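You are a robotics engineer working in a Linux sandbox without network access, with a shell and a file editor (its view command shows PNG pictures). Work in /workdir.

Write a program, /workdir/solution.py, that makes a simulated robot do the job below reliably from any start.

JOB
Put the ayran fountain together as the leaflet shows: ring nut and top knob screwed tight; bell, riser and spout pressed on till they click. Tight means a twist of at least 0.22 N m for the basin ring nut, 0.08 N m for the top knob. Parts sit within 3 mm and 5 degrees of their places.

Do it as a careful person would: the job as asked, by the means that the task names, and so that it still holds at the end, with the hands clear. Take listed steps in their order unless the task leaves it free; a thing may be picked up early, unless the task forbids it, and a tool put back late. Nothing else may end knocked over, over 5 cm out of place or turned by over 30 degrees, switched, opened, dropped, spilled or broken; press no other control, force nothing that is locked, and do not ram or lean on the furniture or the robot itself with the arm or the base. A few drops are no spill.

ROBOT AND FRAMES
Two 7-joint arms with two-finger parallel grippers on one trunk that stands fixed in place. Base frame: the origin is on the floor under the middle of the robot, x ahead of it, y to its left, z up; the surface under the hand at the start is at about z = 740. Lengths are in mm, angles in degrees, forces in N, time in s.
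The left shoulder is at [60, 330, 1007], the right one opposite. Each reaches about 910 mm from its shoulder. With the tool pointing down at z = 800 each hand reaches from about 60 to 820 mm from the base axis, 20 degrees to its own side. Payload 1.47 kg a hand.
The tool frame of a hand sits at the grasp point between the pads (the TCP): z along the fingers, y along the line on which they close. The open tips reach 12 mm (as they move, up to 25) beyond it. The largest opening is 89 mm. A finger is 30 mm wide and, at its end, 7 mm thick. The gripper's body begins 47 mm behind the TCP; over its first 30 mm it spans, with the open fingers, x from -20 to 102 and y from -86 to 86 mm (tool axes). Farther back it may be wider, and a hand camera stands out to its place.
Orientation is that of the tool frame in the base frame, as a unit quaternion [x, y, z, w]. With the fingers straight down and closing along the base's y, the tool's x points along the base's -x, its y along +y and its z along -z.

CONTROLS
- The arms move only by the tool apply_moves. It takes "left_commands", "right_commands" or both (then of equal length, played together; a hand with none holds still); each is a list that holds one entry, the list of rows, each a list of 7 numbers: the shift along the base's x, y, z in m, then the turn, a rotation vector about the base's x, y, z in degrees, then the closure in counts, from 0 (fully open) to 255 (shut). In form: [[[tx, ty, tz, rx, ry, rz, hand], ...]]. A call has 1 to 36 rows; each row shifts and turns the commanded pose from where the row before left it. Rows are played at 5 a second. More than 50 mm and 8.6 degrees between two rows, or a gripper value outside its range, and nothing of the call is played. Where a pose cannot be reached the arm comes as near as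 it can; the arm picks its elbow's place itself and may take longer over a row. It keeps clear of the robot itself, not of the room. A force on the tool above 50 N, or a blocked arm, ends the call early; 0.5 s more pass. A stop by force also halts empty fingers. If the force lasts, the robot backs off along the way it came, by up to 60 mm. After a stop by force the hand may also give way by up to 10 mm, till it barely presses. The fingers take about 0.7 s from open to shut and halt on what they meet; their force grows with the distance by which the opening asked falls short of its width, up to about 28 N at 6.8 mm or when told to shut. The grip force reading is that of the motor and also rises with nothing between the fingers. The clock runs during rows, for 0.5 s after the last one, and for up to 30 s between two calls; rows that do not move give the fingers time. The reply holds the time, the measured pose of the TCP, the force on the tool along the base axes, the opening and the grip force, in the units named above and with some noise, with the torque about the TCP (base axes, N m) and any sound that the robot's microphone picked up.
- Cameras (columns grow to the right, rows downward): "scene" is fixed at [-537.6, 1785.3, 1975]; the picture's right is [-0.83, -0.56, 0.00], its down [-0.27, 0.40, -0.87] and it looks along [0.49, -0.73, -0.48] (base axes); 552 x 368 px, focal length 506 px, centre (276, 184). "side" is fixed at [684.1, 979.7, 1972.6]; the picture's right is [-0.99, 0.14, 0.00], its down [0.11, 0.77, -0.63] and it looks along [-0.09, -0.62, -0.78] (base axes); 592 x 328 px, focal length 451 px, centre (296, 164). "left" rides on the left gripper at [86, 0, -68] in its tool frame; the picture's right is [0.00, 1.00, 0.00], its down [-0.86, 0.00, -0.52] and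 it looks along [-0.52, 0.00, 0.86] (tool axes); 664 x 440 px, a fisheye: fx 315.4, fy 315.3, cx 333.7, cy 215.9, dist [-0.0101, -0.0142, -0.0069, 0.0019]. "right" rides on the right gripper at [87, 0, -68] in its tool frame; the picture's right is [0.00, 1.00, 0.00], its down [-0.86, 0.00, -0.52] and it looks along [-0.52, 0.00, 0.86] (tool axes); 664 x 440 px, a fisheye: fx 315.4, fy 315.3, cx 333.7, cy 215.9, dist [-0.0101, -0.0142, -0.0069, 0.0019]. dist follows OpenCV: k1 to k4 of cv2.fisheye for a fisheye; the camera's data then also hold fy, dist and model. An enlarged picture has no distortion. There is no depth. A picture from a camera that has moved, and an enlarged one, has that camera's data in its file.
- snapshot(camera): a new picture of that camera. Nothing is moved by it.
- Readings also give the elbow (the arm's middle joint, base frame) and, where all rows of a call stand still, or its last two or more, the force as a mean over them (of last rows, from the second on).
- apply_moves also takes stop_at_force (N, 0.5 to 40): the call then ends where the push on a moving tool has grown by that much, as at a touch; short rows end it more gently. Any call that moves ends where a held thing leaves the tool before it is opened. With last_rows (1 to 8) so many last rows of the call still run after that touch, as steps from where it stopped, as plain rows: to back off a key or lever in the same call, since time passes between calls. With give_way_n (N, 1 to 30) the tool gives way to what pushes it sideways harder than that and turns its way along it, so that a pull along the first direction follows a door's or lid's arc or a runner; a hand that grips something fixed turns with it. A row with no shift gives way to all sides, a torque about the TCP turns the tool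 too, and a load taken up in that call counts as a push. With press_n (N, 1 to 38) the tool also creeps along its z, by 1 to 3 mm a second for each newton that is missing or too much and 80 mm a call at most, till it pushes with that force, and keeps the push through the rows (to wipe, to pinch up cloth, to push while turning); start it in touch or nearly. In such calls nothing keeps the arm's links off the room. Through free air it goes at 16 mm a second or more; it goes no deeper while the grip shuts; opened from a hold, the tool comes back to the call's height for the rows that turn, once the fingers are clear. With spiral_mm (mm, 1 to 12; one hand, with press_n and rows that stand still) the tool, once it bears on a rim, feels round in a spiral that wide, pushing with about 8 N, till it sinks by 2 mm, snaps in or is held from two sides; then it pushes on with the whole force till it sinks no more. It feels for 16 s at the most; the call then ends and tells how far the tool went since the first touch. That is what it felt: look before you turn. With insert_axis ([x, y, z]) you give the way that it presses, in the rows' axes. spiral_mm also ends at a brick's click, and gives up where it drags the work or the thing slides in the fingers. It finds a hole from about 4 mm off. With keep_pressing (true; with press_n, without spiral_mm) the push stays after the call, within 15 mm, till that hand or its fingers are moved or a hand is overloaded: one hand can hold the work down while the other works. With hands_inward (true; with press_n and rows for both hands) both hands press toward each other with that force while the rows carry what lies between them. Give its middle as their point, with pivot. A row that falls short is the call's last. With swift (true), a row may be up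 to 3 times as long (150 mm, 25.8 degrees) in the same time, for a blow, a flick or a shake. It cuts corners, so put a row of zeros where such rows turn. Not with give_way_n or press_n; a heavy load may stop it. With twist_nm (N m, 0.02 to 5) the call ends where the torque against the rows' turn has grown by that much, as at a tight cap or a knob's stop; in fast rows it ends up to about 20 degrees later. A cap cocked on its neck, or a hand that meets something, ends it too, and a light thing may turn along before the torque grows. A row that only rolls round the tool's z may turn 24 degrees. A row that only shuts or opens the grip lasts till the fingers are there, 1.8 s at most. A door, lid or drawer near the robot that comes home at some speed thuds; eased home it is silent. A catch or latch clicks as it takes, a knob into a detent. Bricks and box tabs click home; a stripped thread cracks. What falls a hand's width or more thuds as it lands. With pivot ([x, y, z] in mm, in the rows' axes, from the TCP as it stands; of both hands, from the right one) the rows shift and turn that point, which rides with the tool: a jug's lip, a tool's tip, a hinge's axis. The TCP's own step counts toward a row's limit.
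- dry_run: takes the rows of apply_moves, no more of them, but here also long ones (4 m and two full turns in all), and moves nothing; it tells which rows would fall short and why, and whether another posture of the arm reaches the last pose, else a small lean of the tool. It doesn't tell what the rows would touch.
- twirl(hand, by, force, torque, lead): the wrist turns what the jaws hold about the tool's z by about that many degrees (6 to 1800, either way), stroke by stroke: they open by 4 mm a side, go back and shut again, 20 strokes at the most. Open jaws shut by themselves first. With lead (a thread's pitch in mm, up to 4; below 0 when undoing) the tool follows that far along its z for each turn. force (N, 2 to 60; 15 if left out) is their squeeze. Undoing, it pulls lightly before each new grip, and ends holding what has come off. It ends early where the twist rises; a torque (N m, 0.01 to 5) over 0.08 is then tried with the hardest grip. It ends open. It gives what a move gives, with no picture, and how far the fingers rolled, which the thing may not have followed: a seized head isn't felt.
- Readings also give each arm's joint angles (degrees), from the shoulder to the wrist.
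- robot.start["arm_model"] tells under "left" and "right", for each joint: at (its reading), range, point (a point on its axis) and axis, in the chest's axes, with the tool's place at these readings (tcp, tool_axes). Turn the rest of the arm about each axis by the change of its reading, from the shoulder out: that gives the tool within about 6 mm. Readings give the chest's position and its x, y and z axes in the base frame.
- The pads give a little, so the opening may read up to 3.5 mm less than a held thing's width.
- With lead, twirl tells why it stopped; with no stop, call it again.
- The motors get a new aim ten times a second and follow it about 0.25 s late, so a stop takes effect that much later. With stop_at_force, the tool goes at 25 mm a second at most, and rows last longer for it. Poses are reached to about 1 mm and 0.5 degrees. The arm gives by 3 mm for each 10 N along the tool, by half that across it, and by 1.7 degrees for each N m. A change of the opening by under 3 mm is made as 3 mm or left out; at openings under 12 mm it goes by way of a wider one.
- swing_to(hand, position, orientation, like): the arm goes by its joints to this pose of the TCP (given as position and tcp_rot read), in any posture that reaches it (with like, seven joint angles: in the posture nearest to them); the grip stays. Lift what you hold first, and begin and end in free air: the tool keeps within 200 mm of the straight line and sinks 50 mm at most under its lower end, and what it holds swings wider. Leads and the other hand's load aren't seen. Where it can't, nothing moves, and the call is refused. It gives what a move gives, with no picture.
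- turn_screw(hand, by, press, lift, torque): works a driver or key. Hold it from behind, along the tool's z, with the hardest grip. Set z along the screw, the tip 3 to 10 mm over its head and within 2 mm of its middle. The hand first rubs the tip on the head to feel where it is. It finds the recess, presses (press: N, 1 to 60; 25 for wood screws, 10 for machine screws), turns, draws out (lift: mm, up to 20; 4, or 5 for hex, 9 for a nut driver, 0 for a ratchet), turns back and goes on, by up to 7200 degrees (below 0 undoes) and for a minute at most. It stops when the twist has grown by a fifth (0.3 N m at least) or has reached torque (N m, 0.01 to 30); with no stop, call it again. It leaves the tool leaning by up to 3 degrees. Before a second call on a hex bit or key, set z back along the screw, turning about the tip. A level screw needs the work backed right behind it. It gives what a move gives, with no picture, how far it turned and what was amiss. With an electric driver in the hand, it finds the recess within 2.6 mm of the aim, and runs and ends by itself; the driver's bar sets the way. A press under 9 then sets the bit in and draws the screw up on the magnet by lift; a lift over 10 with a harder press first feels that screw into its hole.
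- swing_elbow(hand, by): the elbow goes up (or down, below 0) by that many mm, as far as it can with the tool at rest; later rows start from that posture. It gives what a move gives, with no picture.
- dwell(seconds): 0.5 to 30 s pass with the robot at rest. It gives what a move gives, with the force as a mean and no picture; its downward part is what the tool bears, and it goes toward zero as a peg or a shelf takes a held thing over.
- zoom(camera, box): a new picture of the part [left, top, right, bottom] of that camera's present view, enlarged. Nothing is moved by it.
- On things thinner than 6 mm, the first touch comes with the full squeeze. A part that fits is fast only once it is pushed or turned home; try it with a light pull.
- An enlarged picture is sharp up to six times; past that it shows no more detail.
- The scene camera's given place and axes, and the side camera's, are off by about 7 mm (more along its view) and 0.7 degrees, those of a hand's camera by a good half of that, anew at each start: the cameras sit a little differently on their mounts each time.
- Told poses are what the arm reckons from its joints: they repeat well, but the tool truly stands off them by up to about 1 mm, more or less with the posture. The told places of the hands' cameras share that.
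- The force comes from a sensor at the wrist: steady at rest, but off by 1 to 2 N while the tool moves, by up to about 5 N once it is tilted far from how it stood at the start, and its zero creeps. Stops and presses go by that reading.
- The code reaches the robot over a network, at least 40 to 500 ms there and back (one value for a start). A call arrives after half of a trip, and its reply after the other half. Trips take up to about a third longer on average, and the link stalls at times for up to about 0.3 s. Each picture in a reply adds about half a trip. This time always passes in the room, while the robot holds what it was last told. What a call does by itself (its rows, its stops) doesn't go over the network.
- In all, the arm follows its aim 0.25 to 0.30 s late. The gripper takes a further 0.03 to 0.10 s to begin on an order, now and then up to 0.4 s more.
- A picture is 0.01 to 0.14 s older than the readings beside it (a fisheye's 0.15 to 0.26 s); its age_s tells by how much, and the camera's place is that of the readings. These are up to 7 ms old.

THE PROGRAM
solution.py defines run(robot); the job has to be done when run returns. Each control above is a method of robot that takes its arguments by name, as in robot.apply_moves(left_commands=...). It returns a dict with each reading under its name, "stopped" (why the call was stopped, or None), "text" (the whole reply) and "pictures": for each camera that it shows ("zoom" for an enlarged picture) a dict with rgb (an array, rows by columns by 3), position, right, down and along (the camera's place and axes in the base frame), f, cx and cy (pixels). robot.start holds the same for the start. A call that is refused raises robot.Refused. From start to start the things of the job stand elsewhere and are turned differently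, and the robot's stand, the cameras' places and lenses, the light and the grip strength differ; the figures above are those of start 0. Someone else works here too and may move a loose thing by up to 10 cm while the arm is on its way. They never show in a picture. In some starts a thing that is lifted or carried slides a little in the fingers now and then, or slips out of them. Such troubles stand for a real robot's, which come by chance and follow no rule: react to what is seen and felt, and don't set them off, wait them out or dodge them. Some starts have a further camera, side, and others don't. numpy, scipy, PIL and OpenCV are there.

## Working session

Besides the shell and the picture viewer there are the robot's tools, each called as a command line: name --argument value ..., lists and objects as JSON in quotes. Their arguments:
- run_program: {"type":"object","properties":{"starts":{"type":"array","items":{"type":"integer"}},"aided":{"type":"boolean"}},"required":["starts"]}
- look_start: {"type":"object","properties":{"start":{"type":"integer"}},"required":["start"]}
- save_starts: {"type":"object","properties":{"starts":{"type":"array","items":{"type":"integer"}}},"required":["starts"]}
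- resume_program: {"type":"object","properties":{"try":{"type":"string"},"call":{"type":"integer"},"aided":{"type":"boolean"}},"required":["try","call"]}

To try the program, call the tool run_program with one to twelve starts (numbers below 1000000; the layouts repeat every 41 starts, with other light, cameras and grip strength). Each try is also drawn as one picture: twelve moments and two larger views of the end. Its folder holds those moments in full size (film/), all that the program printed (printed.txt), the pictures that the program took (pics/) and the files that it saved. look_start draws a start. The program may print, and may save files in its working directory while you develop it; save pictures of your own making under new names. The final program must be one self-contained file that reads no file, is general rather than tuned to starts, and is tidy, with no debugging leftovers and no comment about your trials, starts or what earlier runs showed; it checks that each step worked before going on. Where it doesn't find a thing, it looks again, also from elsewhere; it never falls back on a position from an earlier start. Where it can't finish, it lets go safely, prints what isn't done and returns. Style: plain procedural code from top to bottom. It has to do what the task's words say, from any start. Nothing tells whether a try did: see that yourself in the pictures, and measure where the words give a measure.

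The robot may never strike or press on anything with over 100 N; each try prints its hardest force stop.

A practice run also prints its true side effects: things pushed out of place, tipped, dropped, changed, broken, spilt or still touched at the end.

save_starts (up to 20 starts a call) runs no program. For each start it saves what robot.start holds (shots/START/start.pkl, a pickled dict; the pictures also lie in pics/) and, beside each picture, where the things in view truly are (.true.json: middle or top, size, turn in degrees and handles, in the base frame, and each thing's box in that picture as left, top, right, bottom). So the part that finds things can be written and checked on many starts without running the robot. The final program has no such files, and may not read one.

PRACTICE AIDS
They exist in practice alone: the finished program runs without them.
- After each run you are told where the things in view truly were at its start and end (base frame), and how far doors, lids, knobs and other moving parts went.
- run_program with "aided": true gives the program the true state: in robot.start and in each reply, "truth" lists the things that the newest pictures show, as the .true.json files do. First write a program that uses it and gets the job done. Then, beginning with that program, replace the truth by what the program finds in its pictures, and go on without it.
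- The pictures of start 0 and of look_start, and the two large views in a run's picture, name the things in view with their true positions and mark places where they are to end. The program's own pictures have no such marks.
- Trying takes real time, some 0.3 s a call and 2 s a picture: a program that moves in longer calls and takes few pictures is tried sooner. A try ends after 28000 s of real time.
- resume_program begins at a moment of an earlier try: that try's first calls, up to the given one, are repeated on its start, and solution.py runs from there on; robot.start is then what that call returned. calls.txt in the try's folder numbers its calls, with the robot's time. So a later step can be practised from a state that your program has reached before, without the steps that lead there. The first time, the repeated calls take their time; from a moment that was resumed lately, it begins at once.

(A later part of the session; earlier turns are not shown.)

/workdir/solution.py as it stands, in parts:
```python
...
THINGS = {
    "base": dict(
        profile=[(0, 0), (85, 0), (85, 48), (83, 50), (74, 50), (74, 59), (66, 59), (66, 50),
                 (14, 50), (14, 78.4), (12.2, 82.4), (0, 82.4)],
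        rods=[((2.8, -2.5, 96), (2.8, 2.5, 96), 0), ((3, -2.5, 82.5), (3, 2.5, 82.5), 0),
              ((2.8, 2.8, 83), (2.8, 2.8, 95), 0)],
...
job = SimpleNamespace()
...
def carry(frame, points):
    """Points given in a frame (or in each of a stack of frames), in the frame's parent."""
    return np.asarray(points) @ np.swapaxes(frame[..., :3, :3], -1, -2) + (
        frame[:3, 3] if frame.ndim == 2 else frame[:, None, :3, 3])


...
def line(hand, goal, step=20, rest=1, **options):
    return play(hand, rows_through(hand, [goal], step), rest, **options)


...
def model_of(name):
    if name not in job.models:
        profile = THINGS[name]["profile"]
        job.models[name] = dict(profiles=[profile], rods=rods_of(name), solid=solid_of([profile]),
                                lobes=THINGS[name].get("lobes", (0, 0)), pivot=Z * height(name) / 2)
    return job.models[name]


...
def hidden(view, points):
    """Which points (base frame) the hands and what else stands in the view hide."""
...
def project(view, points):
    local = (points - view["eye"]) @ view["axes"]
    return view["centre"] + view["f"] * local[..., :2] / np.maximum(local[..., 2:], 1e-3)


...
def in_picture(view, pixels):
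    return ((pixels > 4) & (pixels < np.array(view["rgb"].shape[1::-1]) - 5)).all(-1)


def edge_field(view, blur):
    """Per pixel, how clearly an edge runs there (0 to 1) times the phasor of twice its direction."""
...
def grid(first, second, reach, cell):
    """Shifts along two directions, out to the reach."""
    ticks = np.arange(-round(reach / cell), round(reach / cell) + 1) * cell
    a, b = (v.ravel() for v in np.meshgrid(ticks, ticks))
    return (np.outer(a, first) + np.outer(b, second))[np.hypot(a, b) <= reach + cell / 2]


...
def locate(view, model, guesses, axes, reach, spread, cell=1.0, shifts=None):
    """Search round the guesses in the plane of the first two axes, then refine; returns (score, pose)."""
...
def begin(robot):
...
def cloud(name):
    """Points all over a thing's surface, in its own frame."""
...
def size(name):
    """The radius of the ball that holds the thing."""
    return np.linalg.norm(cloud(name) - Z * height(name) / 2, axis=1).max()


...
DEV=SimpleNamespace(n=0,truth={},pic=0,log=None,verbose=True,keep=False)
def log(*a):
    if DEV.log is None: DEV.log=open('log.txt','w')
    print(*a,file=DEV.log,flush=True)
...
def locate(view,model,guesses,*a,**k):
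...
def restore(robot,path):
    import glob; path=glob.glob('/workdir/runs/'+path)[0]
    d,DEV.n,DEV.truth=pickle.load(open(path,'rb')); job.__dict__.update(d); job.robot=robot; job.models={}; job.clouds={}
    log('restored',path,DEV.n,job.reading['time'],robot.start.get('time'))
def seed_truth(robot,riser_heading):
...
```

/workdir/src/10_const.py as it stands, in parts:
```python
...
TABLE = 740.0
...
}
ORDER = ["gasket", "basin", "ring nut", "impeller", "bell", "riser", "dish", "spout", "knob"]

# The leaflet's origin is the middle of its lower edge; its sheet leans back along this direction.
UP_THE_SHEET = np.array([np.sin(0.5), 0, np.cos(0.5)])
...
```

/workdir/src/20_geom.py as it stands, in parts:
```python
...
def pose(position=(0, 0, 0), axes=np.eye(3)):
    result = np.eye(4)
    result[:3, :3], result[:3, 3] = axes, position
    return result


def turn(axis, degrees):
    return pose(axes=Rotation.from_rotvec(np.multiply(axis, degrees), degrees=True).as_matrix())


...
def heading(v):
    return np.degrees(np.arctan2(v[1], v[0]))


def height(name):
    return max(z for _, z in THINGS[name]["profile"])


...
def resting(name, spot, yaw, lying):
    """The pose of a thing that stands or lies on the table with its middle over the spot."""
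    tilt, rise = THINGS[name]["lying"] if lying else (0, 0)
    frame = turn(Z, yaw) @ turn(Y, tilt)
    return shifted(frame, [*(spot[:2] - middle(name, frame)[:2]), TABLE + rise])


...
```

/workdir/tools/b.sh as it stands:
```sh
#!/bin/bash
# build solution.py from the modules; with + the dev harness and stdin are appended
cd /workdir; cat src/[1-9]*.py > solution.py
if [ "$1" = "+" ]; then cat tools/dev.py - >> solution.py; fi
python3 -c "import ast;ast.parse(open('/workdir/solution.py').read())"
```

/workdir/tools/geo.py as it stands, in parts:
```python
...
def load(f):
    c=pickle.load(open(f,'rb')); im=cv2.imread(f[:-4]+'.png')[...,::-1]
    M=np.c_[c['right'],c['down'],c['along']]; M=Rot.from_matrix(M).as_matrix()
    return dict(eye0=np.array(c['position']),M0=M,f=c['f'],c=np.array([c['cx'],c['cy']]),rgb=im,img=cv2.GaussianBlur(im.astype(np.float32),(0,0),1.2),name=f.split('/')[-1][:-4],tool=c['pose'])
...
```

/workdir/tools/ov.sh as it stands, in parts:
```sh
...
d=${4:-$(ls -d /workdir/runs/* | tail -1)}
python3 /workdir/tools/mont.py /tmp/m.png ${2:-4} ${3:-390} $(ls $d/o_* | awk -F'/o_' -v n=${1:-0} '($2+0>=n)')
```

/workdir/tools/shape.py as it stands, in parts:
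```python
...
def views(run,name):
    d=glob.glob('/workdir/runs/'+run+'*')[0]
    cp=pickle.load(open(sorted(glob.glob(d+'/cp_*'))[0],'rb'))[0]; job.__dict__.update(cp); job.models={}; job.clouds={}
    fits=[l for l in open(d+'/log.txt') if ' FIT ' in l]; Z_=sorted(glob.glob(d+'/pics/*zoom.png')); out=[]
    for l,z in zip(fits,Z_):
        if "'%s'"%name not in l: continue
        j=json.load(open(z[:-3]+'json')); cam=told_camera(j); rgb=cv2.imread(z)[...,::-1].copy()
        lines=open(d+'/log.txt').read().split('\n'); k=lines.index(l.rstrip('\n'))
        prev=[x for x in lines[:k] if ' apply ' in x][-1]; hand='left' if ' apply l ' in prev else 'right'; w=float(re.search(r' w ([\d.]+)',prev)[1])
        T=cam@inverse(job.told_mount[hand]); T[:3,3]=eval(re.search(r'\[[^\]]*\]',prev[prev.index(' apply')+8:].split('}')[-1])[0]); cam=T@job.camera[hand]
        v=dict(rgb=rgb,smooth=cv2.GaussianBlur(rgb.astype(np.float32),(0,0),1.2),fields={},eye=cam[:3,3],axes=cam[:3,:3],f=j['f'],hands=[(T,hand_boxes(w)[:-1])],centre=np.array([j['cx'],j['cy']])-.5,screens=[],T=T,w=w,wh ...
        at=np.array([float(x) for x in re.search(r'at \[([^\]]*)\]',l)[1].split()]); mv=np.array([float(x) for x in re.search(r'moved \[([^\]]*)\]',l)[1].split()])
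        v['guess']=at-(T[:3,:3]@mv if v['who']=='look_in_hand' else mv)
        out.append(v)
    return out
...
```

run_program --starts '[1,5,12,20,27,29,30,33,35,36,37,40]' --aided true

```text
start 1: the program ran to its end; ended at 34 s after 15 calls; force stops 0; side effects: none; picture: runs/022_start1/film.png
truly, at the start (base frame, mm): fountain base middle [641.0, 148.0, 788.0], turned -84.0 degrees; basin gasket middle [552.0, 425.0, 744.0], turned 168.0 degrees; copper basin middle [762.0, 383.0, 770.0], turned -2.0 degrees; pump impeller middle [622.0, 579.0, 749.0], turned 89.0 degrees; foam dish middle [566.0, -243.0, 756.0], turned 81.0 degrees; basin ring nut middle [515.0, 506.0, 748.0], turned 55.0 degrees; pump bell middle [505.0, 344.0, 770.0], turned 92.0 degrees; riser tube middle [511.0, -63.0, 753.0], turned 174.0 degrees; twin spout middle [437.0, 100.0, 754.0], turned -117.0 degrees; top knob middle [829.0, -178.0, 751.0], turned -32.0 degrees; tube stand middle [705.0, -25.0, 751.0], turned -90.0 degrees
truly, at the end (base frame, mm): fountain base middle [641.0, 148.0, 788.0], turned -84.0 degrees; basin gasket middle [552.0, 425.0, 744.0], turned 168.0 degrees; copper basin middle [762.0, 383.0, 770.0], turned -2.0 degrees; pump impeller middle [622.0, 579.0, 749.0], turned 89.0 degrees; foam dish middle [566.0, -243.0, 756.0], turned 81.0 degrees; basin ring nut middle [515.0, 506.0, 748.0], turned 55.0 degrees; pump bell middle [505.0, 344.0, 770.0], turned 92.0 degrees; riser tube middle [511.0, -63.0, 753.0], turned 174.0 degrees; twin spout middle [437.0, 100.0, 754.0], turned -117.0 degrees; top knob middle [829.0, -178.0, 751.0], turned -32.0 degrees

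start 5: the program ran to its end; ended at 38 s after 14 calls; force stops 0; side effects: none; picture: runs/022_start5/film.png
truly, at the start (base frame, mm): fountain base middle [470.0, -50.0, 788.0], turned -175.0 degrees; basin gasket middle [614.0, -38.0, 744.0], turned 77.0 degrees; copper basin middle [673.0, 214.0, 770.0], turned -108.0 degrees; pump impeller middle [496.0, 146.0, 749.0], turned 30.0 degrees; foam dish middle [605.0, -355.0, 756.0], turned 90.0 degrees; basin ring nut middle [335.0, 292.0, 748.0], turned -76.0 degrees; pump bell middle [786.0, -25.0, 770.0], turned 97.0 degrees; riser tube middle [769.0, -107.0, 753.0], turned -86.0 degrees; twin spout middle [434.0, -243.0, 754.0], turned -81.0 degrees; top knob middle [749.0, -175.0, 751.0], turned 172.0 degrees; tube stand middle [655.0, -175.0, 751.0], turned -90.0 degrees
truly, at the end (base frame, mm): fountain base middle [470.0, -50.0, 788.0], turned -175.0 degrees; basin gasket middle [614.0, -38.0, 744.0], turned 77.0 degrees; copper basin middle [673.0, 214.0, 770.0], turned -108.0 degrees; pump impeller middle [496.0, 146.0, 749.0], turned 30.0 degrees; foam dish middle [605.0, -355.0, 756.0], turned 90.0 degrees; basin ring nut middle [335.0, 292.0, 748.0], turned -76.0 degrees; pump bell middle [786.0, -25.0, 770.0], turned 97.0 degrees; riser tube middle [769.0, -107.0, 753.0], turned -86.0 degrees; twin spout middle [434.0, -243.0, 754.0], turned -81.0 degrees; top knob middle [749.0, -175.0, 751.0], turned 172.0 degrees

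start 12: the program ran to its end; ended at 33 s after 14 calls; force stops 0; side effects: none; picture: runs/022_start12/film.png
truly, at the start (base frame, mm): fountain base middle [659.0, 79.0, 788.0], turned -90.0 degrees; basin gasket middle [485.0, 226.0, 744.0], turned -46.0 degrees; copper basin middle [703.0, 367.0, 770.0], turned 0.0 degrees; pump impeller middle [440.0, 437.0, 749.0], turned -113.0 degrees; foam dish middle [739.0, -225.0, 756.0], turned 175.0 degrees; basin ring nut middle [447.0, 371.0, 748.0], turned -172.0 degrees; pump bell middle [804.0, -67.0, 770.0], turned 23.0 degrees; riser tube middle [365.0, -174.0, 753.0], turned -163.0 degrees; twin spout middle [471.0, 78.0, 754.0], turned -61.0 degrees; top knob middle [541.0, -53.0, 751.0], turned 149.0 degrees; tube stand middle [705.0, -75.0, 751.0], turned -90.0 degrees
truly, at the end (base frame, mm): fountain base middle [659.0, 79.0, 788.0], turned -90.0 degrees; basin gasket middle [485.0, 226.0, 744.0], turned -46.0 degrees; copper basin middle [703.0, 367.0, 770.0], turned 0.0 degrees; pump impeller middle [440.0, 437.0, 749.0], turned -113.0 degrees; foam dish middle [739.0, -225.0, 756.0], turned 175.0 degrees; basin ring nut middle [447.0, 371.0, 748.0], turned -172.0 degrees; pump bell middle [804.0, -67.0, 770.0], turned 23.0 degrees; riser tube middle [365.0, -174.0, 753.0], turned -163.0 degrees; twin spout middle [471.0, 78.0, 754.0], turned -61.0 degrees; top knob middle [541.0, -53.0, 751.0], turned 149.0 degrees

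start 20: the program ran to its end; ended at 34 s after 15 calls; force stops 0; side effects: none; picture: runs/022_start20/film.png
truly, at the start (base frame, mm): fountain base middle [712.0, 194.0, 788.0], turned 1.0 degrees; basin gasket middle [438.0, 471.0, 744.0], turned -152.0 degrees; copper basin middle [725.0, 425.0, 770.0], turned -88.0 degrees; pump impeller middle [454.0, 290.0, 749.0], turned 151.0 degrees; foam dish middle [577.0, -241.0, 756.0], turned -10.0 degrees; basin ring nut middle [568.0, 389.0, 748.0], turned -91.0 degrees; pump bell middle [575.0, 83.0, 770.0], turned -77.0 degrees; riser tube middle [456.0, 184.0, 753.0], turned 105.0 degrees; twin spout middle [336.0, -101.0, 754.0], turned -106.0 degrees; top knob middle [853.0, -122.0, 751.0], turned -4.0 degrees; tube stand middle [655.0, -25.0, 751.0], turned -90.0 degrees
truly, at the end (base frame, mm): fountain base middle [712.0, 194.0, 788.0], turned 1.0 degrees; basin gasket middle [438.0, 471.0, 744.0], turned -152.0 degrees; copper basin middle [725.0, 425.0, 770.0], turned -88.0 degrees; pump impeller middle [454.0, 290.0, 749.0], turned 151.0 degrees; foam dish middle [577.0, -241.0, 756.0], turned -10.0 degrees; basin ring nut middle [568.0, 389.0, 748.0], turned -91.0 degrees; pump bell middle [575.0, 83.0, 770.0], turned -77.0 degrees; riser tube middle [456.0, 184.0, 753.0], turned 105.0 degrees; twin spout middle [336.0, -101.0, 754.0], turned -106.0 degrees; top knob middle [853.0, -122.0, 751.0], turned -4.0 degrees

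start 27: the program ran to its end; ended at 32 s after 14 calls; force stops 0; side effects: none; picture: runs/022_start27/film.png
truly, at the start (base frame, mm): fountain base middle [530.0, 32.0, 788.0], turned 177.0 degrees; basin gasket middle [468.0, 210.0, 744.0], turned -62.0 degrees; copper basin middle [638.0, 248.0, 770.0], turned -176.0 degrees; pump impeller middle [535.0, 470.0, 749.0], turned 11.0 degrees; foam dish middle [584.0, -379.0, 756.0], turned 117.0 degrees; basin ring nut middle [354.0, 73.0, 748.0], turned -46.0 degrees; pump bell middle [398.0, -148.0, 770.0], turned -13.0 degrees; riser tube middle [791.0, 35.0, 753.0], turned 83.0 degrees; twin spout middle [576.0, -260.0, 754.0], turned 177.0 degrees; top knob middle [553.0, -200.0, 751.0], turned -112.0 degrees
truly, at the end (base frame, mm): fountain base middle [530.0, 32.0, 788.0], turned 177.0 degrees; basin gasket middle [468.0, 210.0, 744.0], turned -62.0 degrees; copper basin middle [638.0, 248.0, 770.0], turned -176.0 degrees; pump impeller middle [535.0, 470.0, 749.0], turned 11.0 degrees; foam dish middle [584.0, -379.0, 756.0], turned 117.0 degrees; basin ring nut middle [354.0, 73.0, 748.0], turned -46.0 degrees; pump bell middle [398.0, -148.0, 770.0], turned -13.0 degrees; riser tube middle [791.0, 35.0, 753.0], turned 83.0 degrees; twin spout middle [576.0, -260.0, 754.0], turned 177.0 degrees; top knob middle [553.0, -200.0, 751.0], turned -112.0 degrees

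start 29: the program ran to its end; ended at 33 s after 14 calls; force stops 0; side effects: none; picture: runs/022_start29/film.png
truly, at the start (base frame, mm): fountain base middle [688.0, 87.0, 788.0], turned -89.0 degrees; basin gasket middle [548.0, -31.0, 744.0], turned 114.0 degrees; copper basin middle [713.0, 329.0, 770.0], turned -87.0 degrees; pump impeller middle [548.0, 195.0, 749.0], turned -124.0 degrees; foam dish middle [758.0, -274.0, 756.0], turned -14.0 degrees; basin ring nut middle [357.0, 334.0, 748.0], turned -111.0 degrees; pump bell middle [474.0, 64.0, 770.0], turned 147.0 degrees; riser tube middle [879.0, -151.0, 753.0], turned 163.0 degrees; twin spout middle [524.0, -231.0, 754.0], turned -108.0 degrees; top knob middle [558.0, 102.0, 751.0], turned 127.0 degrees
truly, at the end (base frame, mm): fountain base middle [688.0, 87.0, 788.0], turned -89.0 degrees; basin gasket middle [548.0, -31.0, 744.0], turned 114.0 degrees; copper basin middle [713.0, 329.0, 770.0], turned -87.0 degrees; pump impeller middle [548.0, 195.0, 749.0], turned -124.0 degrees; foam dish middle [758.0, -274.0, 756.0], turned -14.0 degrees; basin ring nut middle [357.0, 334.0, 748.0], turned -111.0 degrees; pump bell middle [474.0, 64.0, 770.0], turned 147.0 degrees; riser tube middle [879.0, -151.0, 753.0], turned 163.0 degrees; twin spout middle [524.0, -231.0, 754.0], turned -108.0 degrees; top knob middle [558.0, 102.0, 751.0], turned 127.0 degrees

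start 30: the program ran to its end; ended at 41 s after 16 calls; force stops 0; side effects: none; picture: runs/022_start30/film.png
truly, at the start (base frame, mm): fountain base middle [714.0, -128.0, 788.0], turned 57.0 degrees; basin gasket middle [500.0, -268.0, 744.0], turned 3.0 degrees; copper basin middle [626.0, 267.0, 770.0], turned -161.0 degrees; pump impeller middle [459.0, -191.0, 749.0], turned 43.0 degrees; foam dish middle [382.0, -397.0, 756.0], turned -16.0 degrees; basin ring nut middle [563.0, 65.0, 748.0], turned 132.0 degrees; pump bell middle [766.0, -352.0, 770.0], turned 164.0 degrees; riser tube middle [434.0, -559.0, 753.0], turned -125.0 degrees; twin spout middle [658.0, -439.0, 754.0], turned 146.0 degrees; top knob middle [531.0, -440.0, 751.0], turned 112.0 degrees; tube stand middle [655.0, -325.0, 751.0], turned -90.0 degrees
truly, at the end (base frame, mm): fountain base middle [714.0, -128.0, 788.0], turned 57.0 degrees; basin gasket middle [500.0, -268.0, 744.0], turned 3.0 degrees; copper basin middle [626.0, 267.0, 770.0], turned -161.0 degrees; pump impeller middle [459.0, -191.0, 749.0], turned 43.0 degrees; foam dish middle [382.0, -397.0, 756.0], turned -16.0 degrees; basin ring nut middle [563.0, 65.0, 748.0], turned 132.0 degrees; pump bell middle [766.0, -352.0, 770.0], turned 164.0 degrees; riser tube middle [434.0, -559.0, 753.0], turned -125.0 degrees; twin spout middle [658.0, -439.0, 754.0], turned 146.0 degrees; top knob middle [531.0, -440.0, 751.0], turned 112.0 degrees

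start 33: the program ran to its end; ended at 37 s after 14 calls; force stops 0; side effects: none; picture: runs/022_start33/film.png
truly, at the start (base frame, mm): fountain base middle [619.0, 64.0, 788.0], turned 179.0 degrees; basin gasket middle [494.0, 293.0, 744.0], turned 142.0 degrees; copper basin middle [757.0, 305.0, 770.0], turned 99.0 degrees; pump impeller middle [776.0, 92.0, 749.0], turned 171.0 degrees; foam dish middle [688.0, -373.0, 756.0], turned -138.0 degrees; basin ring nut middle [475.0, -93.0, 748.0], turned -122.0 degrees; pump bell middle [481.0, -189.0, 770.0], turned -176.0 degrees; riser tube middle [581.0, -143.0, 753.0], turned -131.0 degrees; twin spout middle [781.0, -53.0, 754.0], turned 8.0 degrees; top knob middle [414.0, 2.0, 751.0], turned 117.0 degrees; tube stand middle [705.0, -175.0, 751.0], turned -90.0 degrees
truly, at the end (base frame, mm): fountain base middle [619.0, 64.0, 788.0], turned 179.0 degrees; basin gasket middle [494.0, 293.0, 744.0], turned 142.0 degrees; copper basin middle [757.0, 305.0, 770.0], turned 99.0 degrees; pump impeller middle [776.0, 92.0, 749.0], turned 171.0 degrees; foam dish middle [688.0, -373.0, 756.0], turned -138.0 degrees; basin ring nut middle [475.0, -93.0, 748.0], turned -122.0 degrees; pump bell middle [481.0, -189.0, 770.0], turned -176.0 degrees; riser tube middle [581.0, -143.0, 753.0], turned -131.0 degrees; twin spout middle [781.0, -53.0, 754.0], turned 8.0 degrees; top knob middle [414.0, 2.0, 751.0], turned 117.0 degrees

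start 35: the program ran to its end; ended at 35 s after 14 calls; force stops 0; side effects: none; picture: runs/022_start35/film.png
truly, at the start (base frame, mm): fountain base middle [707.0, -27.0, 788.0], turned -163.0 degrees; basin gasket middle [599.0, -260.0, 744.0], turned 52.0 degrees; copper basin middle [739.0, 276.0, 770.0], turned 163.0 degrees; pump impeller middle [501.0, 339.0, 749.0], turned -86.0 degrees; foam dish middle [718.0, -444.0, 756.0], turned 177.0 degrees; basin ring nut middle [553.0, 21.0, 748.0], turned 71.0 degrees; pump bell middle [538.0, -92.0, 770.0], turned 54.0 degrees; riser tube middle [870.0, -278.0, 753.0], turned -120.0 degrees; twin spout middle [493.0, -283.0, 754.0], turned 158.0 degrees; top knob middle [574.0, -353.0, 751.0], turned 141.0 degrees; tube stand middle [705.0, -225.0, 751.0], turned -90.0 degrees
truly, at the end (base frame, mm): fountain base middle [707.0, -27.0, 788.0], turned -163.0 degrees; basin gasket middle [599.0, -260.0, 744.0], turned 52.0 degrees; copper basin middle [739.0, 276.0, 770.0], turned 163.0 degrees; pump impeller middle [501.0, 339.0, 749.0], turned -86.0 degrees; foam dish middle [718.0, -444.0, 756.0], turned 177.0 degrees; basin ring nut middle [553.0, 21.0, 748.0], turned 71.0 degrees; pump bell middle [538.0, -92.0, 770.0], turned 54.0 degrees; riser tube middle [870.0, -278.0, 753.0], turned -120.0 degrees; twin spout middle [493.0, -283.0, 754.0], turned 158.0 degrees; top knob middle [574.0, -353.0, 751.0], turned 141.0 degrees

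start 36: the program ran to its end; ended at 34 s after 15 calls; force stops 0; side effects: none; picture: runs/022_start36/film.png
truly, at the start (base frame, mm): fountain base middle [433.0, 234.0, 788.0], turned 157.0 degrees; basin gasket middle [448.0, 401.0, 744.0], turned -179.0 degrees; copper basin middle [690.0, 422.0, 770.0], turned 179.0 degrees; pump impeller middle [543.0, 429.0, 749.0], turned 75.0 degrees; foam dish middle [680.0, -192.0, 756.0], turned -19.0 degrees; basin ring nut middle [416.0, 525.0, 748.0], turned 112.0 degrees; pump bell middle [339.0, -23.0, 770.0], turned -138.0 degrees; riser tube middle [712.0, 171.0, 753.0], turned -136.0 degrees; twin spout middle [502.0, 59.0, 754.0], turned 66.0 degrees; top knob middle [579.0, 53.0, 751.0], turned 164.0 degrees
truly, at the end (base frame, mm): fountain base middle [433.0, 234.0, 788.0], turned 157.0 degrees; basin gasket middle [448.0, 401.0, 744.0], turned -179.0 degrees; copper basin middle [690.0, 422.0, 770.0], turned 179.0 degrees; pump impeller middle [543.0, 429.0, 749.0], turned 75.0 degrees; foam dish middle [680.0, -192.0, 756.0], turned -19.0 degrees; basin ring nut middle [416.0, 525.0, 748.0], turned 112.0 degrees; pump bell middle [339.0, -23.0, 770.0], turned -138.0 degrees; riser tube middle [712.0, 171.0, 753.0], turned -136.0 degrees; twin spout middle [502.0, 59.0, 754.0], turned 66.0 degrees; top knob middle [579.0, 53.0, 751.0], turned 164.0 degrees

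start 37: the program ran to its end; ended at 32 s after 14 calls; force stops 0; side effects: none; picture: runs/022_start37/film.png
truly, at the start (base frame, mm): fountain base middle [548.0, 105.0, 788.0], turned -9.0 degrees; basin gasket middle [828.0, 29.0, 744.0], turned 7.0 degrees; copper basin middle [741.0, 388.0, 770.0], turned -124.0 degrees; pump impeller middle [474.0, 382.0, 749.0], turned -9.0 degrees; foam dish middle [728.0, -279.0, 756.0], turned 140.0 degrees; basin ring nut middle [546.0, 289.0, 748.0], turned 145.0 degrees; pump bell middle [520.0, -252.0, 770.0], turned -132.0 degrees; riser tube middle [758.0, 176.0, 753.0], turned -175.0 degrees; twin spout middle [412.0, -166.0, 754.0], turned -178.0 degrees; top knob middle [676.0, 112.0, 751.0], turned -66.0 degrees; tube stand middle [705.0, -75.0, 751.0], turned -90.0 degrees
truly, at the end (base frame, mm): fountain base middle [548.0, 105.0, 788.0], turned -9.0 degrees; basin gasket middle [828.0, 29.0, 744.0], turned 7.0 degrees; copper basin middle [741.0, 388.0, 770.0], turned -124.0 degrees; pump impeller middle [474.0, 382.0, 749.0], turned -9.0 degrees; foam dish middle [728.0, -279.0, 756.0], turned 140.0 degrees; basin ring nut middle [546.0, 289.0, 748.0], turned 145.0 degrees; pump bell middle [520.0, -252.0, 770.0], turned -132.0 degrees; riser tube middle [758.0, 176.0, 753.0], turned -175.0 degrees; twin spout middle [412.0, -166.0, 754.0], turned -178.0 degrees; top knob middle [676.0, 112.0, 751.0], turned -66.0 degrees

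start 40: the program ran to its end; ended at 34 s after 14 calls; force stops 0; side effects: none; picture: runs/022_start40/film.png
truly, at the start (base frame, mm): fountain base middle [737.0, 1.0, 788.0], turned 177.0 degrees; basin gasket middle [494.0, -89.0, 744.0], turned 138.0 degrees; copper basin middle [716.0, 410.0, 770.0], turned 161.0 degrees; pump impeller middle [516.0, 440.0, 749.0], turned -161.0 degrees; foam dish middle [660.0, -388.0, 756.0], turned -155.0 degrees; basin ring nut middle [474.0, 68.0, 748.0], turned -77.0 degrees; pump bell middle [411.0, -243.0, 770.0], turned -33.0 degrees; riser tube middle [573.0, 46.0, 753.0], turned 46.0 degrees; twin spout middle [516.0, -277.0, 754.0], turned -1.0 degrees; top knob middle [586.0, -201.0, 751.0], turned -116.0 degrees; tube stand middle [705.0, -175.0, 751.0], turned -90.0 degrees
truly, at the end (base frame, mm): fountain base middle [737.0, 1.0, 788.0], turned 177.0 degrees; basin gasket middle [494.0, -89.0, 744.0], turned 138.0 degrees; copper basin middle [716.0, 410.0, 770.0], turned 161.0 degrees; pump impeller middle [516.0, 440.0, 749.0], turned -161.0 degrees; foam dish middle [660.0, -388.0, 756.0], turned -155.0 degrees; basin ring nut middle [474.0, 68.0, 748.0], turned -77.0 degrees; pump bell middle [411.0, -243.0, 770.0], turned -33.0 degrees; riser tube middle [573.0, 46.0, 753.0], turned 46.0 degrees; twin spout middle [516.0, -277.0, 754.0], turned -1.0 degrees; top knob middle [586.0, -201.0, 751.0], turned -116.0 degrees
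```

```bash
cd /workdir; cat > tools/top.py <<'E'
import sys,pickle,glob; sys.path.insert(0,'/workdir')
import numpy as np, cv2
from solution import project
ims=[]
for d in sorted(glob.glob('/workdir/runs/022_*')):
    V,T,_=pickle.load(open(d+'/views.pkl','rb'))
    ys,xs=np.meshgrid(np.arange(1000,-1000,-4.),np.arange(1300,100,-4.))
    P=np.stack([xs,ys,740+0*xs],-1); out=np.zeros(xs.shape+(3,),np.uint8)
    for v,sel in zip(V,[(ys<=0)&(ys>-300),ys<=-300,(ys>0)&(ys<300),ys>=300]):
        uv=project(v,P).astype(np.float32); im=cv2.remap(v['rgb'],uv[...,0],uv[...,1],cv2.INTER_LINEAR); out[sel]=im[sel]
    for y in range(-800,801,200): cv2.line(out,(int((1000-y)/4),0),(int((1000-y)/4),6),(255,0,255))
    for x in range(200,1300,200): cv2.line(out,(0,int((1300-x)/4)),(6,int((1300-x)/4)),(255,0,255))
    cv2.putText(out,d.split('_')[-1],(10,20),0,.6,(255,0,255),2); ims.append(out)
    L=T.get('leaflet'); print(d[-8:],L and (L['centre'],L['yaw'],L['size']),open(d+'/log.txt').read().count('FIT'),[l.strip() for l in open(d+'/log.txt') if l.startswith(('left','right'))], V[0]['rgb'].shape, round(V[0]['f']))
cv2.imwrite('/tmp/m.png',np.vstack([np.hstack(ims[i:i+3]) for i in range(0,12,3)])[...,::-1])
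E
python3 tools/top.py
```

```text
2_start1 None 2 ['left 0.9408961', 'right 0.9505369'] (664, 664, 3) 235
_start12 None 2 ['left 0.8938152', 'right 0.8674403'] (664, 664, 3) 235
_start20 None 2 ['left 0.94819725', 'right 0.8981388'] (664, 664, 3) 235
_start27 None 2 ['left 0.94127136', 'right 0.96912557'] (664, 664, 3) 235
_start29 None 2 ['left 0.95740324', 'right 0.9398625'] (664, 664, 3) 235
_start30 None 2 ['left 0.9756088', 'right 0.9288061'] (664, 664, 3) 235
_start33 None 2 ['left 0.9514595', 'right 0.92167413'] (664, 664, 3) 235
_start35 None 2 ['left 0.8964161', 'right 0.88843733'] (664, 664, 3) 235
_start36 ([918.0, 54.0, 873.0], -86.0, [420.0, 193.0, 265.0]) 2 ['left 0.94152784', 'right 0.9731396'] (664, 664, 3) 235
_start37 None 2 ['left 0.9884689', 'right 0.98950547'] (664, 664, 3) 235
_start40 None 2 ['left 0.97681224', 'right 0.92007047'] (664, 664, 3) 235
2_start5 None 2 ['left 0.9442385', 'right 0.9838219'] (664, 664, 3) 235
```

View /tmp/m.png

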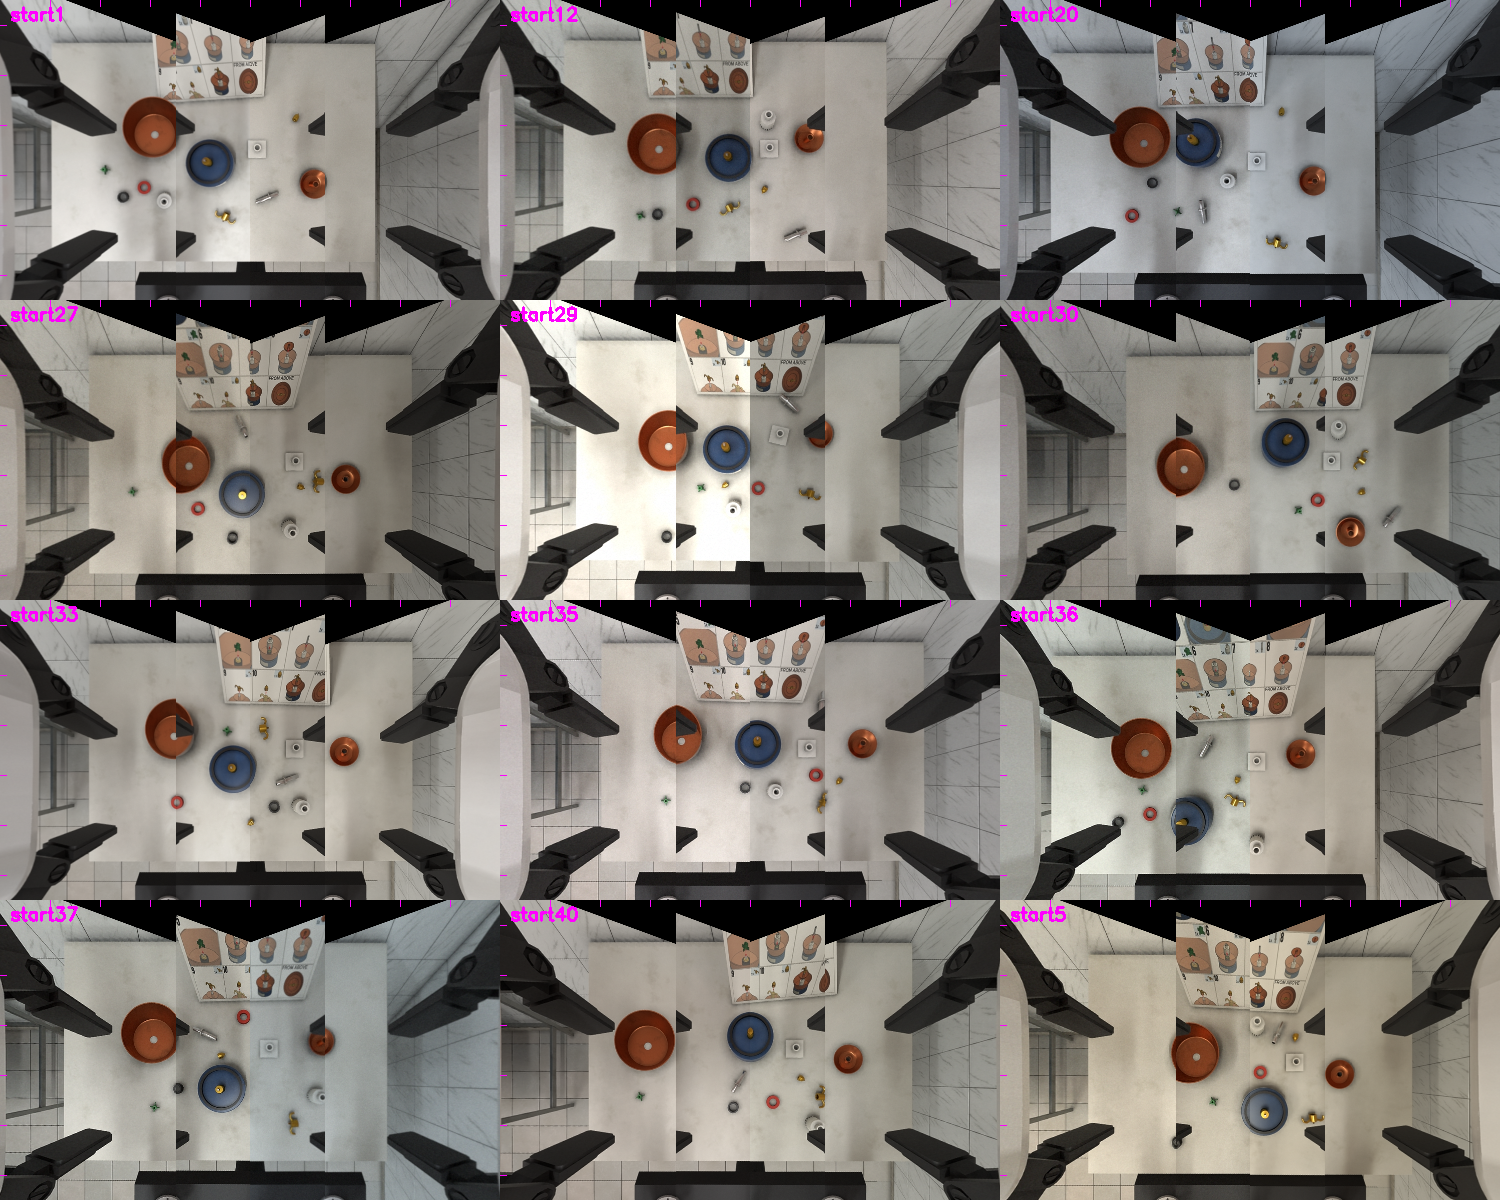

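```bash
cd /workdir; cat > /tmp/c.py <<'E'
import sys,pickle,glob; sys.path.insert(0,'/workdir')
import os; os.chdir('/tmp')
import numpy as np, cv2
from solution import *
R={}
for d in sorted(glob.glob('/workdir/runs/022_*')):
    V,T,_=pickle.load(open(d+'/views.pkl','rb'))
    s=int(d.split('start')[1]); r=SimpleNamespace(start=pickle.load(open(f'/workdir/shots/{s}/start.pkl','rb')))
    begin(r); DEV.truth=T; seed_truth(r,60)
    for v in V:
        v['fields']={}
        g=np.array([(x,y,740) for x in range(300,800,10) for y in range(-300,300,10)],float)+(0,v['eye'][1]*.6,0)
        px=project(v,g); px=px[in_picture(v,px)].astype(int)
        white=np.median(v['rgb'][px[:,1],px[:,0]],axis=0)
        hsv=cv2.cvtColor((v['rgb']/white).astype(np.float32),cv2.COLOR_RGB2HSV)
        for n,F in job.at.items():
            if n in('leaflet','riser'): continue
            P=carry(F,cloud(n)*(.9,.9,1)); 
            if abs(F[1,3]-v['eye'][1])>280 or hidden(v,P).any(): continue
            px=project(v,P); px=px[in_picture(v,px)].round().astype(int)
            if len(px)<10: continue
            h=hsv[px[:,1],px[:,0]]; hh=(h[:,0]+30)%360-30
            m=h[:,1]>0.3 if THINGS[n]['colour'] not in('black','grey') else h[:,1]>-1
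            R.setdefault(n,[]).append([*np.percentile(hh[m],[15,50,85]),*np.percentile(h[:,1],[25,50]),*np.percentile(h[:,2],[25,50,75])])
    print(s,white)
np.set_printoptions(precision=2,suppress=True,linewidth=200)
for n,a in R.items():
    a=np.array(a); print(n,len(a)); print('  min',a.min(0)); print('  max',a.max(0))
E
python3 /tmp/c.py
```

```text
1 [184. 181. 176.]
12 [168. 165. 157.]
20 [148. 149. 151.]
27 [179. 171. 157.]
29 [252. 249. 235.]
30 [155. 151. 142.]
33 [180. 176. 167.]
35 [217. 208. 200.]
36 [179. 179. 168.]
37 [178. 176. 167.]
40 [186. 177. 167.]
5 [199. 189. 167.]
base 30
  min [ 44.7  217.72 219.12   0.12   0.24   0.25   0.38   0.44]
  max [217.47 219.46 222.04   0.39   0.53   0.42   0.59   0.76]
dish 19
  min [14.51 16.41 18.48  0.63  0.7   0.43  0.54  0.61]
  max [15.91 17.9  20.25  0.69  0.78  0.53  0.62  0.85]
spout 31
  min [35.9  38.14 39.67  0.31  0.46  0.56  0.62  0.68]
  max [38.38 41.72 46.69  0.67  0.76  0.69  0.78  1.03]
knob 30
  min [36.66 38.44 40.52  0.26  0.46  0.54  0.62  0.66]
  max [39.64 41.52 46.76  0.61  0.74  0.72  0.8   0.96]
stand 31
  min [  6.87  43.29 223.59   0.     0.01   0.51   0.72   0.94]
  max [195.69 240.   290.59   0.02   0.03   0.78   1.12   1.23]
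gasket 24
  min [1.12 2.32 2.91 0.45 0.61 0.62 0.75 0.81]
  max [3.11 3.66 5.01 0.64 0.7  0.9  1.03 1.06]
basin 13
  min [13.94 16.68 18.2   0.66  0.7   0.39  0.52  0.63]
  max [15.78 18.43 19.71  0.7   0.8   0.54  0.71  0.76]
ring nut 21
  min [  4.55 126.03 229.94   0.02   0.03   0.13   0.23   0.27]
  max [210.35 228.29 278.82   0.04   0.06   0.4    0.49   0.56]
impeller 21
  min [118.35 127.5  130.03   0.2    0.3    0.31   0.5    0.56]
  max [132.18 136.08 137.93   0.39   0.45   0.53   0.71   0.84]
bell 29
  min [ 24.27  40.78 211.2    0.01   0.01   0.71   0.84   0.97]
  max [187.62 226.03 264.16   0.05   0.08   0.99   1.13   1.23]
```

```bash
cd /workdir; cat > src/75_survey.py <<'E'
# ------------------------------------------------------------ finding things
def coloured(view, colour):
    """The pixels that may belong to a thing of this colour; grey things only show by their edges."""
    balanced = view["smooth"] / np.median(view["smooth"], axis=(0, 1))
    hue, saturation, value = cv2.split(cv2.cvtColor(balanced.astype(np.float32), cv2.COLOR_RGB2HSV))
    if colour in HUES:
        return (np.abs((hue - HUES[colour] + 180) % 360 - 180) < 8 + 15 * (colour == "green")) & (saturation > 0.2)
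    pale = cv2.dilate(saturation, np.ones((7, 7))) < 0.25
    return pale & (value < 0.5 if colour == "black" else np.abs(edge_field(view, 1)) > 0.6)


def likely_spots(view, name, level):
    """Spots at this level where the picture shows most of the thing's colour, known things aside."""
    mask = coloured(view, THINGS[name]["colour"]).astype(np.uint8)
    for other, frame in job.at.items():
        if frame[2, 3] + height(other) > level + 15 * (other != "leaflet"):
            hull = cv2.convexHull(np.clip(project(view, carry(frame, cloud(other))), -9e3, 9e3).astype(np.int32))
            cv2.fillConvexPoly(mask, hull, 0)
            cv2.polylines(mask, [hull], True, 0, 7)
    spots = np.stack(np.meshgrid(np.arange(220, 980, 2.0), np.arange(-720, 720, 2.0), level + 10), -1)[:, :, 0]
    pixels = project(view, spots).astype(np.float32)
    found = cv2.remap(mask, pixels[..., 0], pixels[..., 1], cv2.INTER_NEAREST) > 0
    found[found] = ~hidden(view, spots[found])
    share = cv2.GaussianBlur(found.astype(np.float32), (0, 0), min(size(name), 60) / 4)
    peaks = (share > 0.06) & (share == cv2.dilate(share, np.ones((21, 21))))
    return spots[peaks][np.argsort(-share[peaks])][:6]


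def ways_to_rest(name, spot, step):
    thing = THINGS[name]
    yaws = np.arange(0, 360 // thing["fold"], step) if name in ("impeller", "spout", "stand") else [0]
    return ([resting(name, spot, yaw, False) for yaw in yaws]
            + [resting(name, spot, yaw, True) for yaw in np.arange(0, 360, step) if "lying" in thing])


def scan(view, name, spot, reach, cell):
    view = dict(view, hands=[])
    return locate(view, model_of(name), ways_to_rest(name, spot, 10), np.eye(3), reach, (3, 3, 0.5, 0, 0, 6), cell)


def find_leaflet(view):
    across = [((0, -210, 0) + w * UP_THE_SHEET, (0, 210, 0) + w * UP_THE_SHEET, 0) for w in (0, 7, 95)]
    upward = [(y * Y, y * Y + 150 * UP_THE_SHEET, 0) for y in (-210, -201, -100.5, 0, 100.5, 201, 210)]
    model = dict(profiles=[], rods=across + upward, solid=None, pivot=np.zeros(3))
    guesses = [pose((840, 0, TABLE)) @ turn(Z, yaw) for yaw in np.arange(-20, 20.1, 1.5)]
    shifts = grid(X / 2, Y, 330, 5)
    return locate(dict(view, hands=[]), model, guesses, np.eye(3), 0, (5, 5, 0.5, 0, 0, 2), 4, shifts)
E
python3 - <<'E'
p='/workdir/src/10_const.py'; s=open(p).read()
s=s.replace('''"spout", "knob"]
''','''"spout", "knob"]
HUES = {"red": 2, "copper": 18, "brass": 41, "green": 133, "blue": 219}
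''')
open(p,'w').write(s)
p='/workdir/src/20_geom.py'; s=open(p).read()
s=s.replace('''    return max(z for _, z in THINGS[name]["profile"])''','''    return 265 if name == "leaflet" else max(z for _, z in THINGS[name]["profile"])''')
open(p,'w').write(s)
E
tools/b.sh + </dev/null
cat > /tmp/l.py <<'E'
import sys,pickle,glob,time; sys.path.insert(0,'/workdir')
import os; os.chdir('/tmp')
import numpy as np, cv2
from solution import *
ims=[]
for d in sorted(glob.glob('/workdir/runs/022_*')):
    V,T,_=pickle.load(open(d+'/views.pkl','rb')); out=[]; t0=time.time()
    for v in V:
        v['fields']={}; v['smooth']=cv2.GaussianBlur(v['rgb'].astype(np.float32),(0,0),1.2)
        s,F=find_leaflet(v); out.append('%.2f (%.0f %.0f %.1f)'%(s,F[0,3],F[1,3],heading(F[:3,0])))
    print(d[-7:],*out,'%.1fs'%(time.time()-t0))
E
python3 /tmp/l.py
```

```text
Traceback (most recent call last):
  File "/tmp/l.py", line 10, in <module>
    s,F=find_leaflet(v); out.append('%.2f (%.0f %.0f %.1f)'%(s,F[0,3],F[1,3],heading(F[:3,0])))
        ~~~~~~~~~~~~^^^
  File "/workdir/solution.py", line 1029, in find_leaflet
    return locate(dict(view, hands=[]), model, guesses, np.eye(3), 0, (5, 5, 0.5, 0, 0, 2), 4, shifts)
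  File "/workdir/solution.py", line 1137, in locate
    name=[n for n,m in job.models.items() if m['solid'] is model['solid']]; who=sys._getframe(1).f_code.co_name
                       ^^^^^^^^^^
AttributeError: 'types.SimpleNamespace' object has no attribute 'models'
```

```bash
cd /workdir; python3 - <<'E'
p='/workdir/src/75_survey.py'; s=open(p).read()
s=s[:s.index('    guesses = [pose((840')]+'''    guesses = [pose((850, y, TABLE)) @ turn(Z, yaw) for y in range(-300, 301, 100) for yaw in range(-20, 21, 2)]
    return locate(dict(view, hands=[]), model, guesses, np.eye(3), 120, (5, 5, 0.5, 0, 0, 2), 4)
'''
open(p,'w').write(s)
E
tools/b.sh + </dev/null; sed -i 's/^ims=\[\]/job.models={}/' /tmp/l.py; python3 /tmp/l.py
```

```text
_start1 0.88 (903 154 3.6) 0.17 (778 -300 -9.8) 0.80 (902 155 5.2) 0.77 (904 158 3.4) 4.7s
start12 0.85 (908 199 3.5) 0.26 (730 -78 -17.7) 0.69 (916 194 2.1) 0.76 (904 196 -0.0) 4.8s
start20 0.83 (874 158 1.4) 0.16 (778 -279 -7.7) 0.73 (878 158 1.5) 0.81 (872 159 -0.5) 4.9s
start27 0.82 (864 38 1.8) 0.59 (873 42 -1.6) 0.74 (861 40 -0.4) 0.88 (863 38 -0.7) 4.7s
start29 0.76 (921 1 -0.5) 0.48 (921 2 -0.7) 0.74 (926 -4 2.2) 0.54 (917 -0 0.2) 5.0s
start30 0.64 (863 -228 1.1) 0.76 (863 -227 1.1) 0.84 (860 -230 1.1) 0.11 (759 286 -15.9) 4.8s
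start33 0.82 (885 -107 -1.9) 0.83 (885 -110 1.4) 0.84 (885 -109 -0.5) 0.37 (725 4 10.2) 5.0s
start35 0.83 (898 2 -1.0) 0.68 (890 3 -2.5) 0.81 (890 5 -3.9) 0.68 (895 0 -2.2) 5.1s
start36 0.85 (824 50 3.5) 0.61 (827 50 3.7) 0.79 (821 52 2.1) 0.91 (823 49 3.1) 4.7s
start37 0.68 (899 -3 1.3) 0.64 (891 -7 1.1) 0.78 (894 -7 1.1) 0.64 (892 -8 1.8) 4.5s
start40 0.80 (902 -135 4.0) 0.86 (906 -137 6.0) 0.87 (905 -139 5.6) 0.27 (773 105 19.9) 4.9s
_start5 0.87 (862 20 -2.3) 0.70 (863 22 -3.3) 0.81 (865 26 -2.9) 0.89 (865 24 -3.4) 5.0s
```

```bash
cd /workdir; cat > /tmp/l2.py <<'E'
import sys,pickle,glob,time; sys.path.insert(0,'/workdir')
import os; os.chdir('/tmp')
import numpy as np, cv2
from solution import *
job.models={}
ims=[]
for d in ('12','33'):
    V,T,_=pickle.load(open('/workdir/runs/022_start'+d+'/views.pkl','rb'))
    for v in V:
        v['fields']={}; v['smooth']=cv2.GaussianBlur(v['rgb'].astype(np.float32),(0,0),1.2)
    F=max((find_leaflet(v) for v in V),key=lambda x:x[0])[1]
    for v in (V[0],V[2],V[3] if d=='12' else V[1]):
        w,u=np.meshgrid(np.arange(220,-30,-.8),np.arange(240,-240,-.8),indexing='ij')
        P=carry(F,u[...,None]*Y+w[...,None]*UP_THE_SHEET); uv=project(v,P).astype(np.float32)
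        im=cv2.remap(v['rgb'],uv[...,0],uv[...,1],cv2.INTER_CUBIC)
        for y in (-210,-201,-100.5,0,100.5,201,210): im[::12,int((240-y)/.8)]=(255,0,255)
        for ww in (0,7,95,183): im[int((220-ww)/.8),::12]=(255,0,255)
        ims.append(im)
cv2.imwrite('/tmp/m.png',np.vstack([np.hstack(ims[:3]),np.hstack(ims[3:])])[...,::-1])
E
python3 /tmp/l2.py
```

```text
(no output)
```

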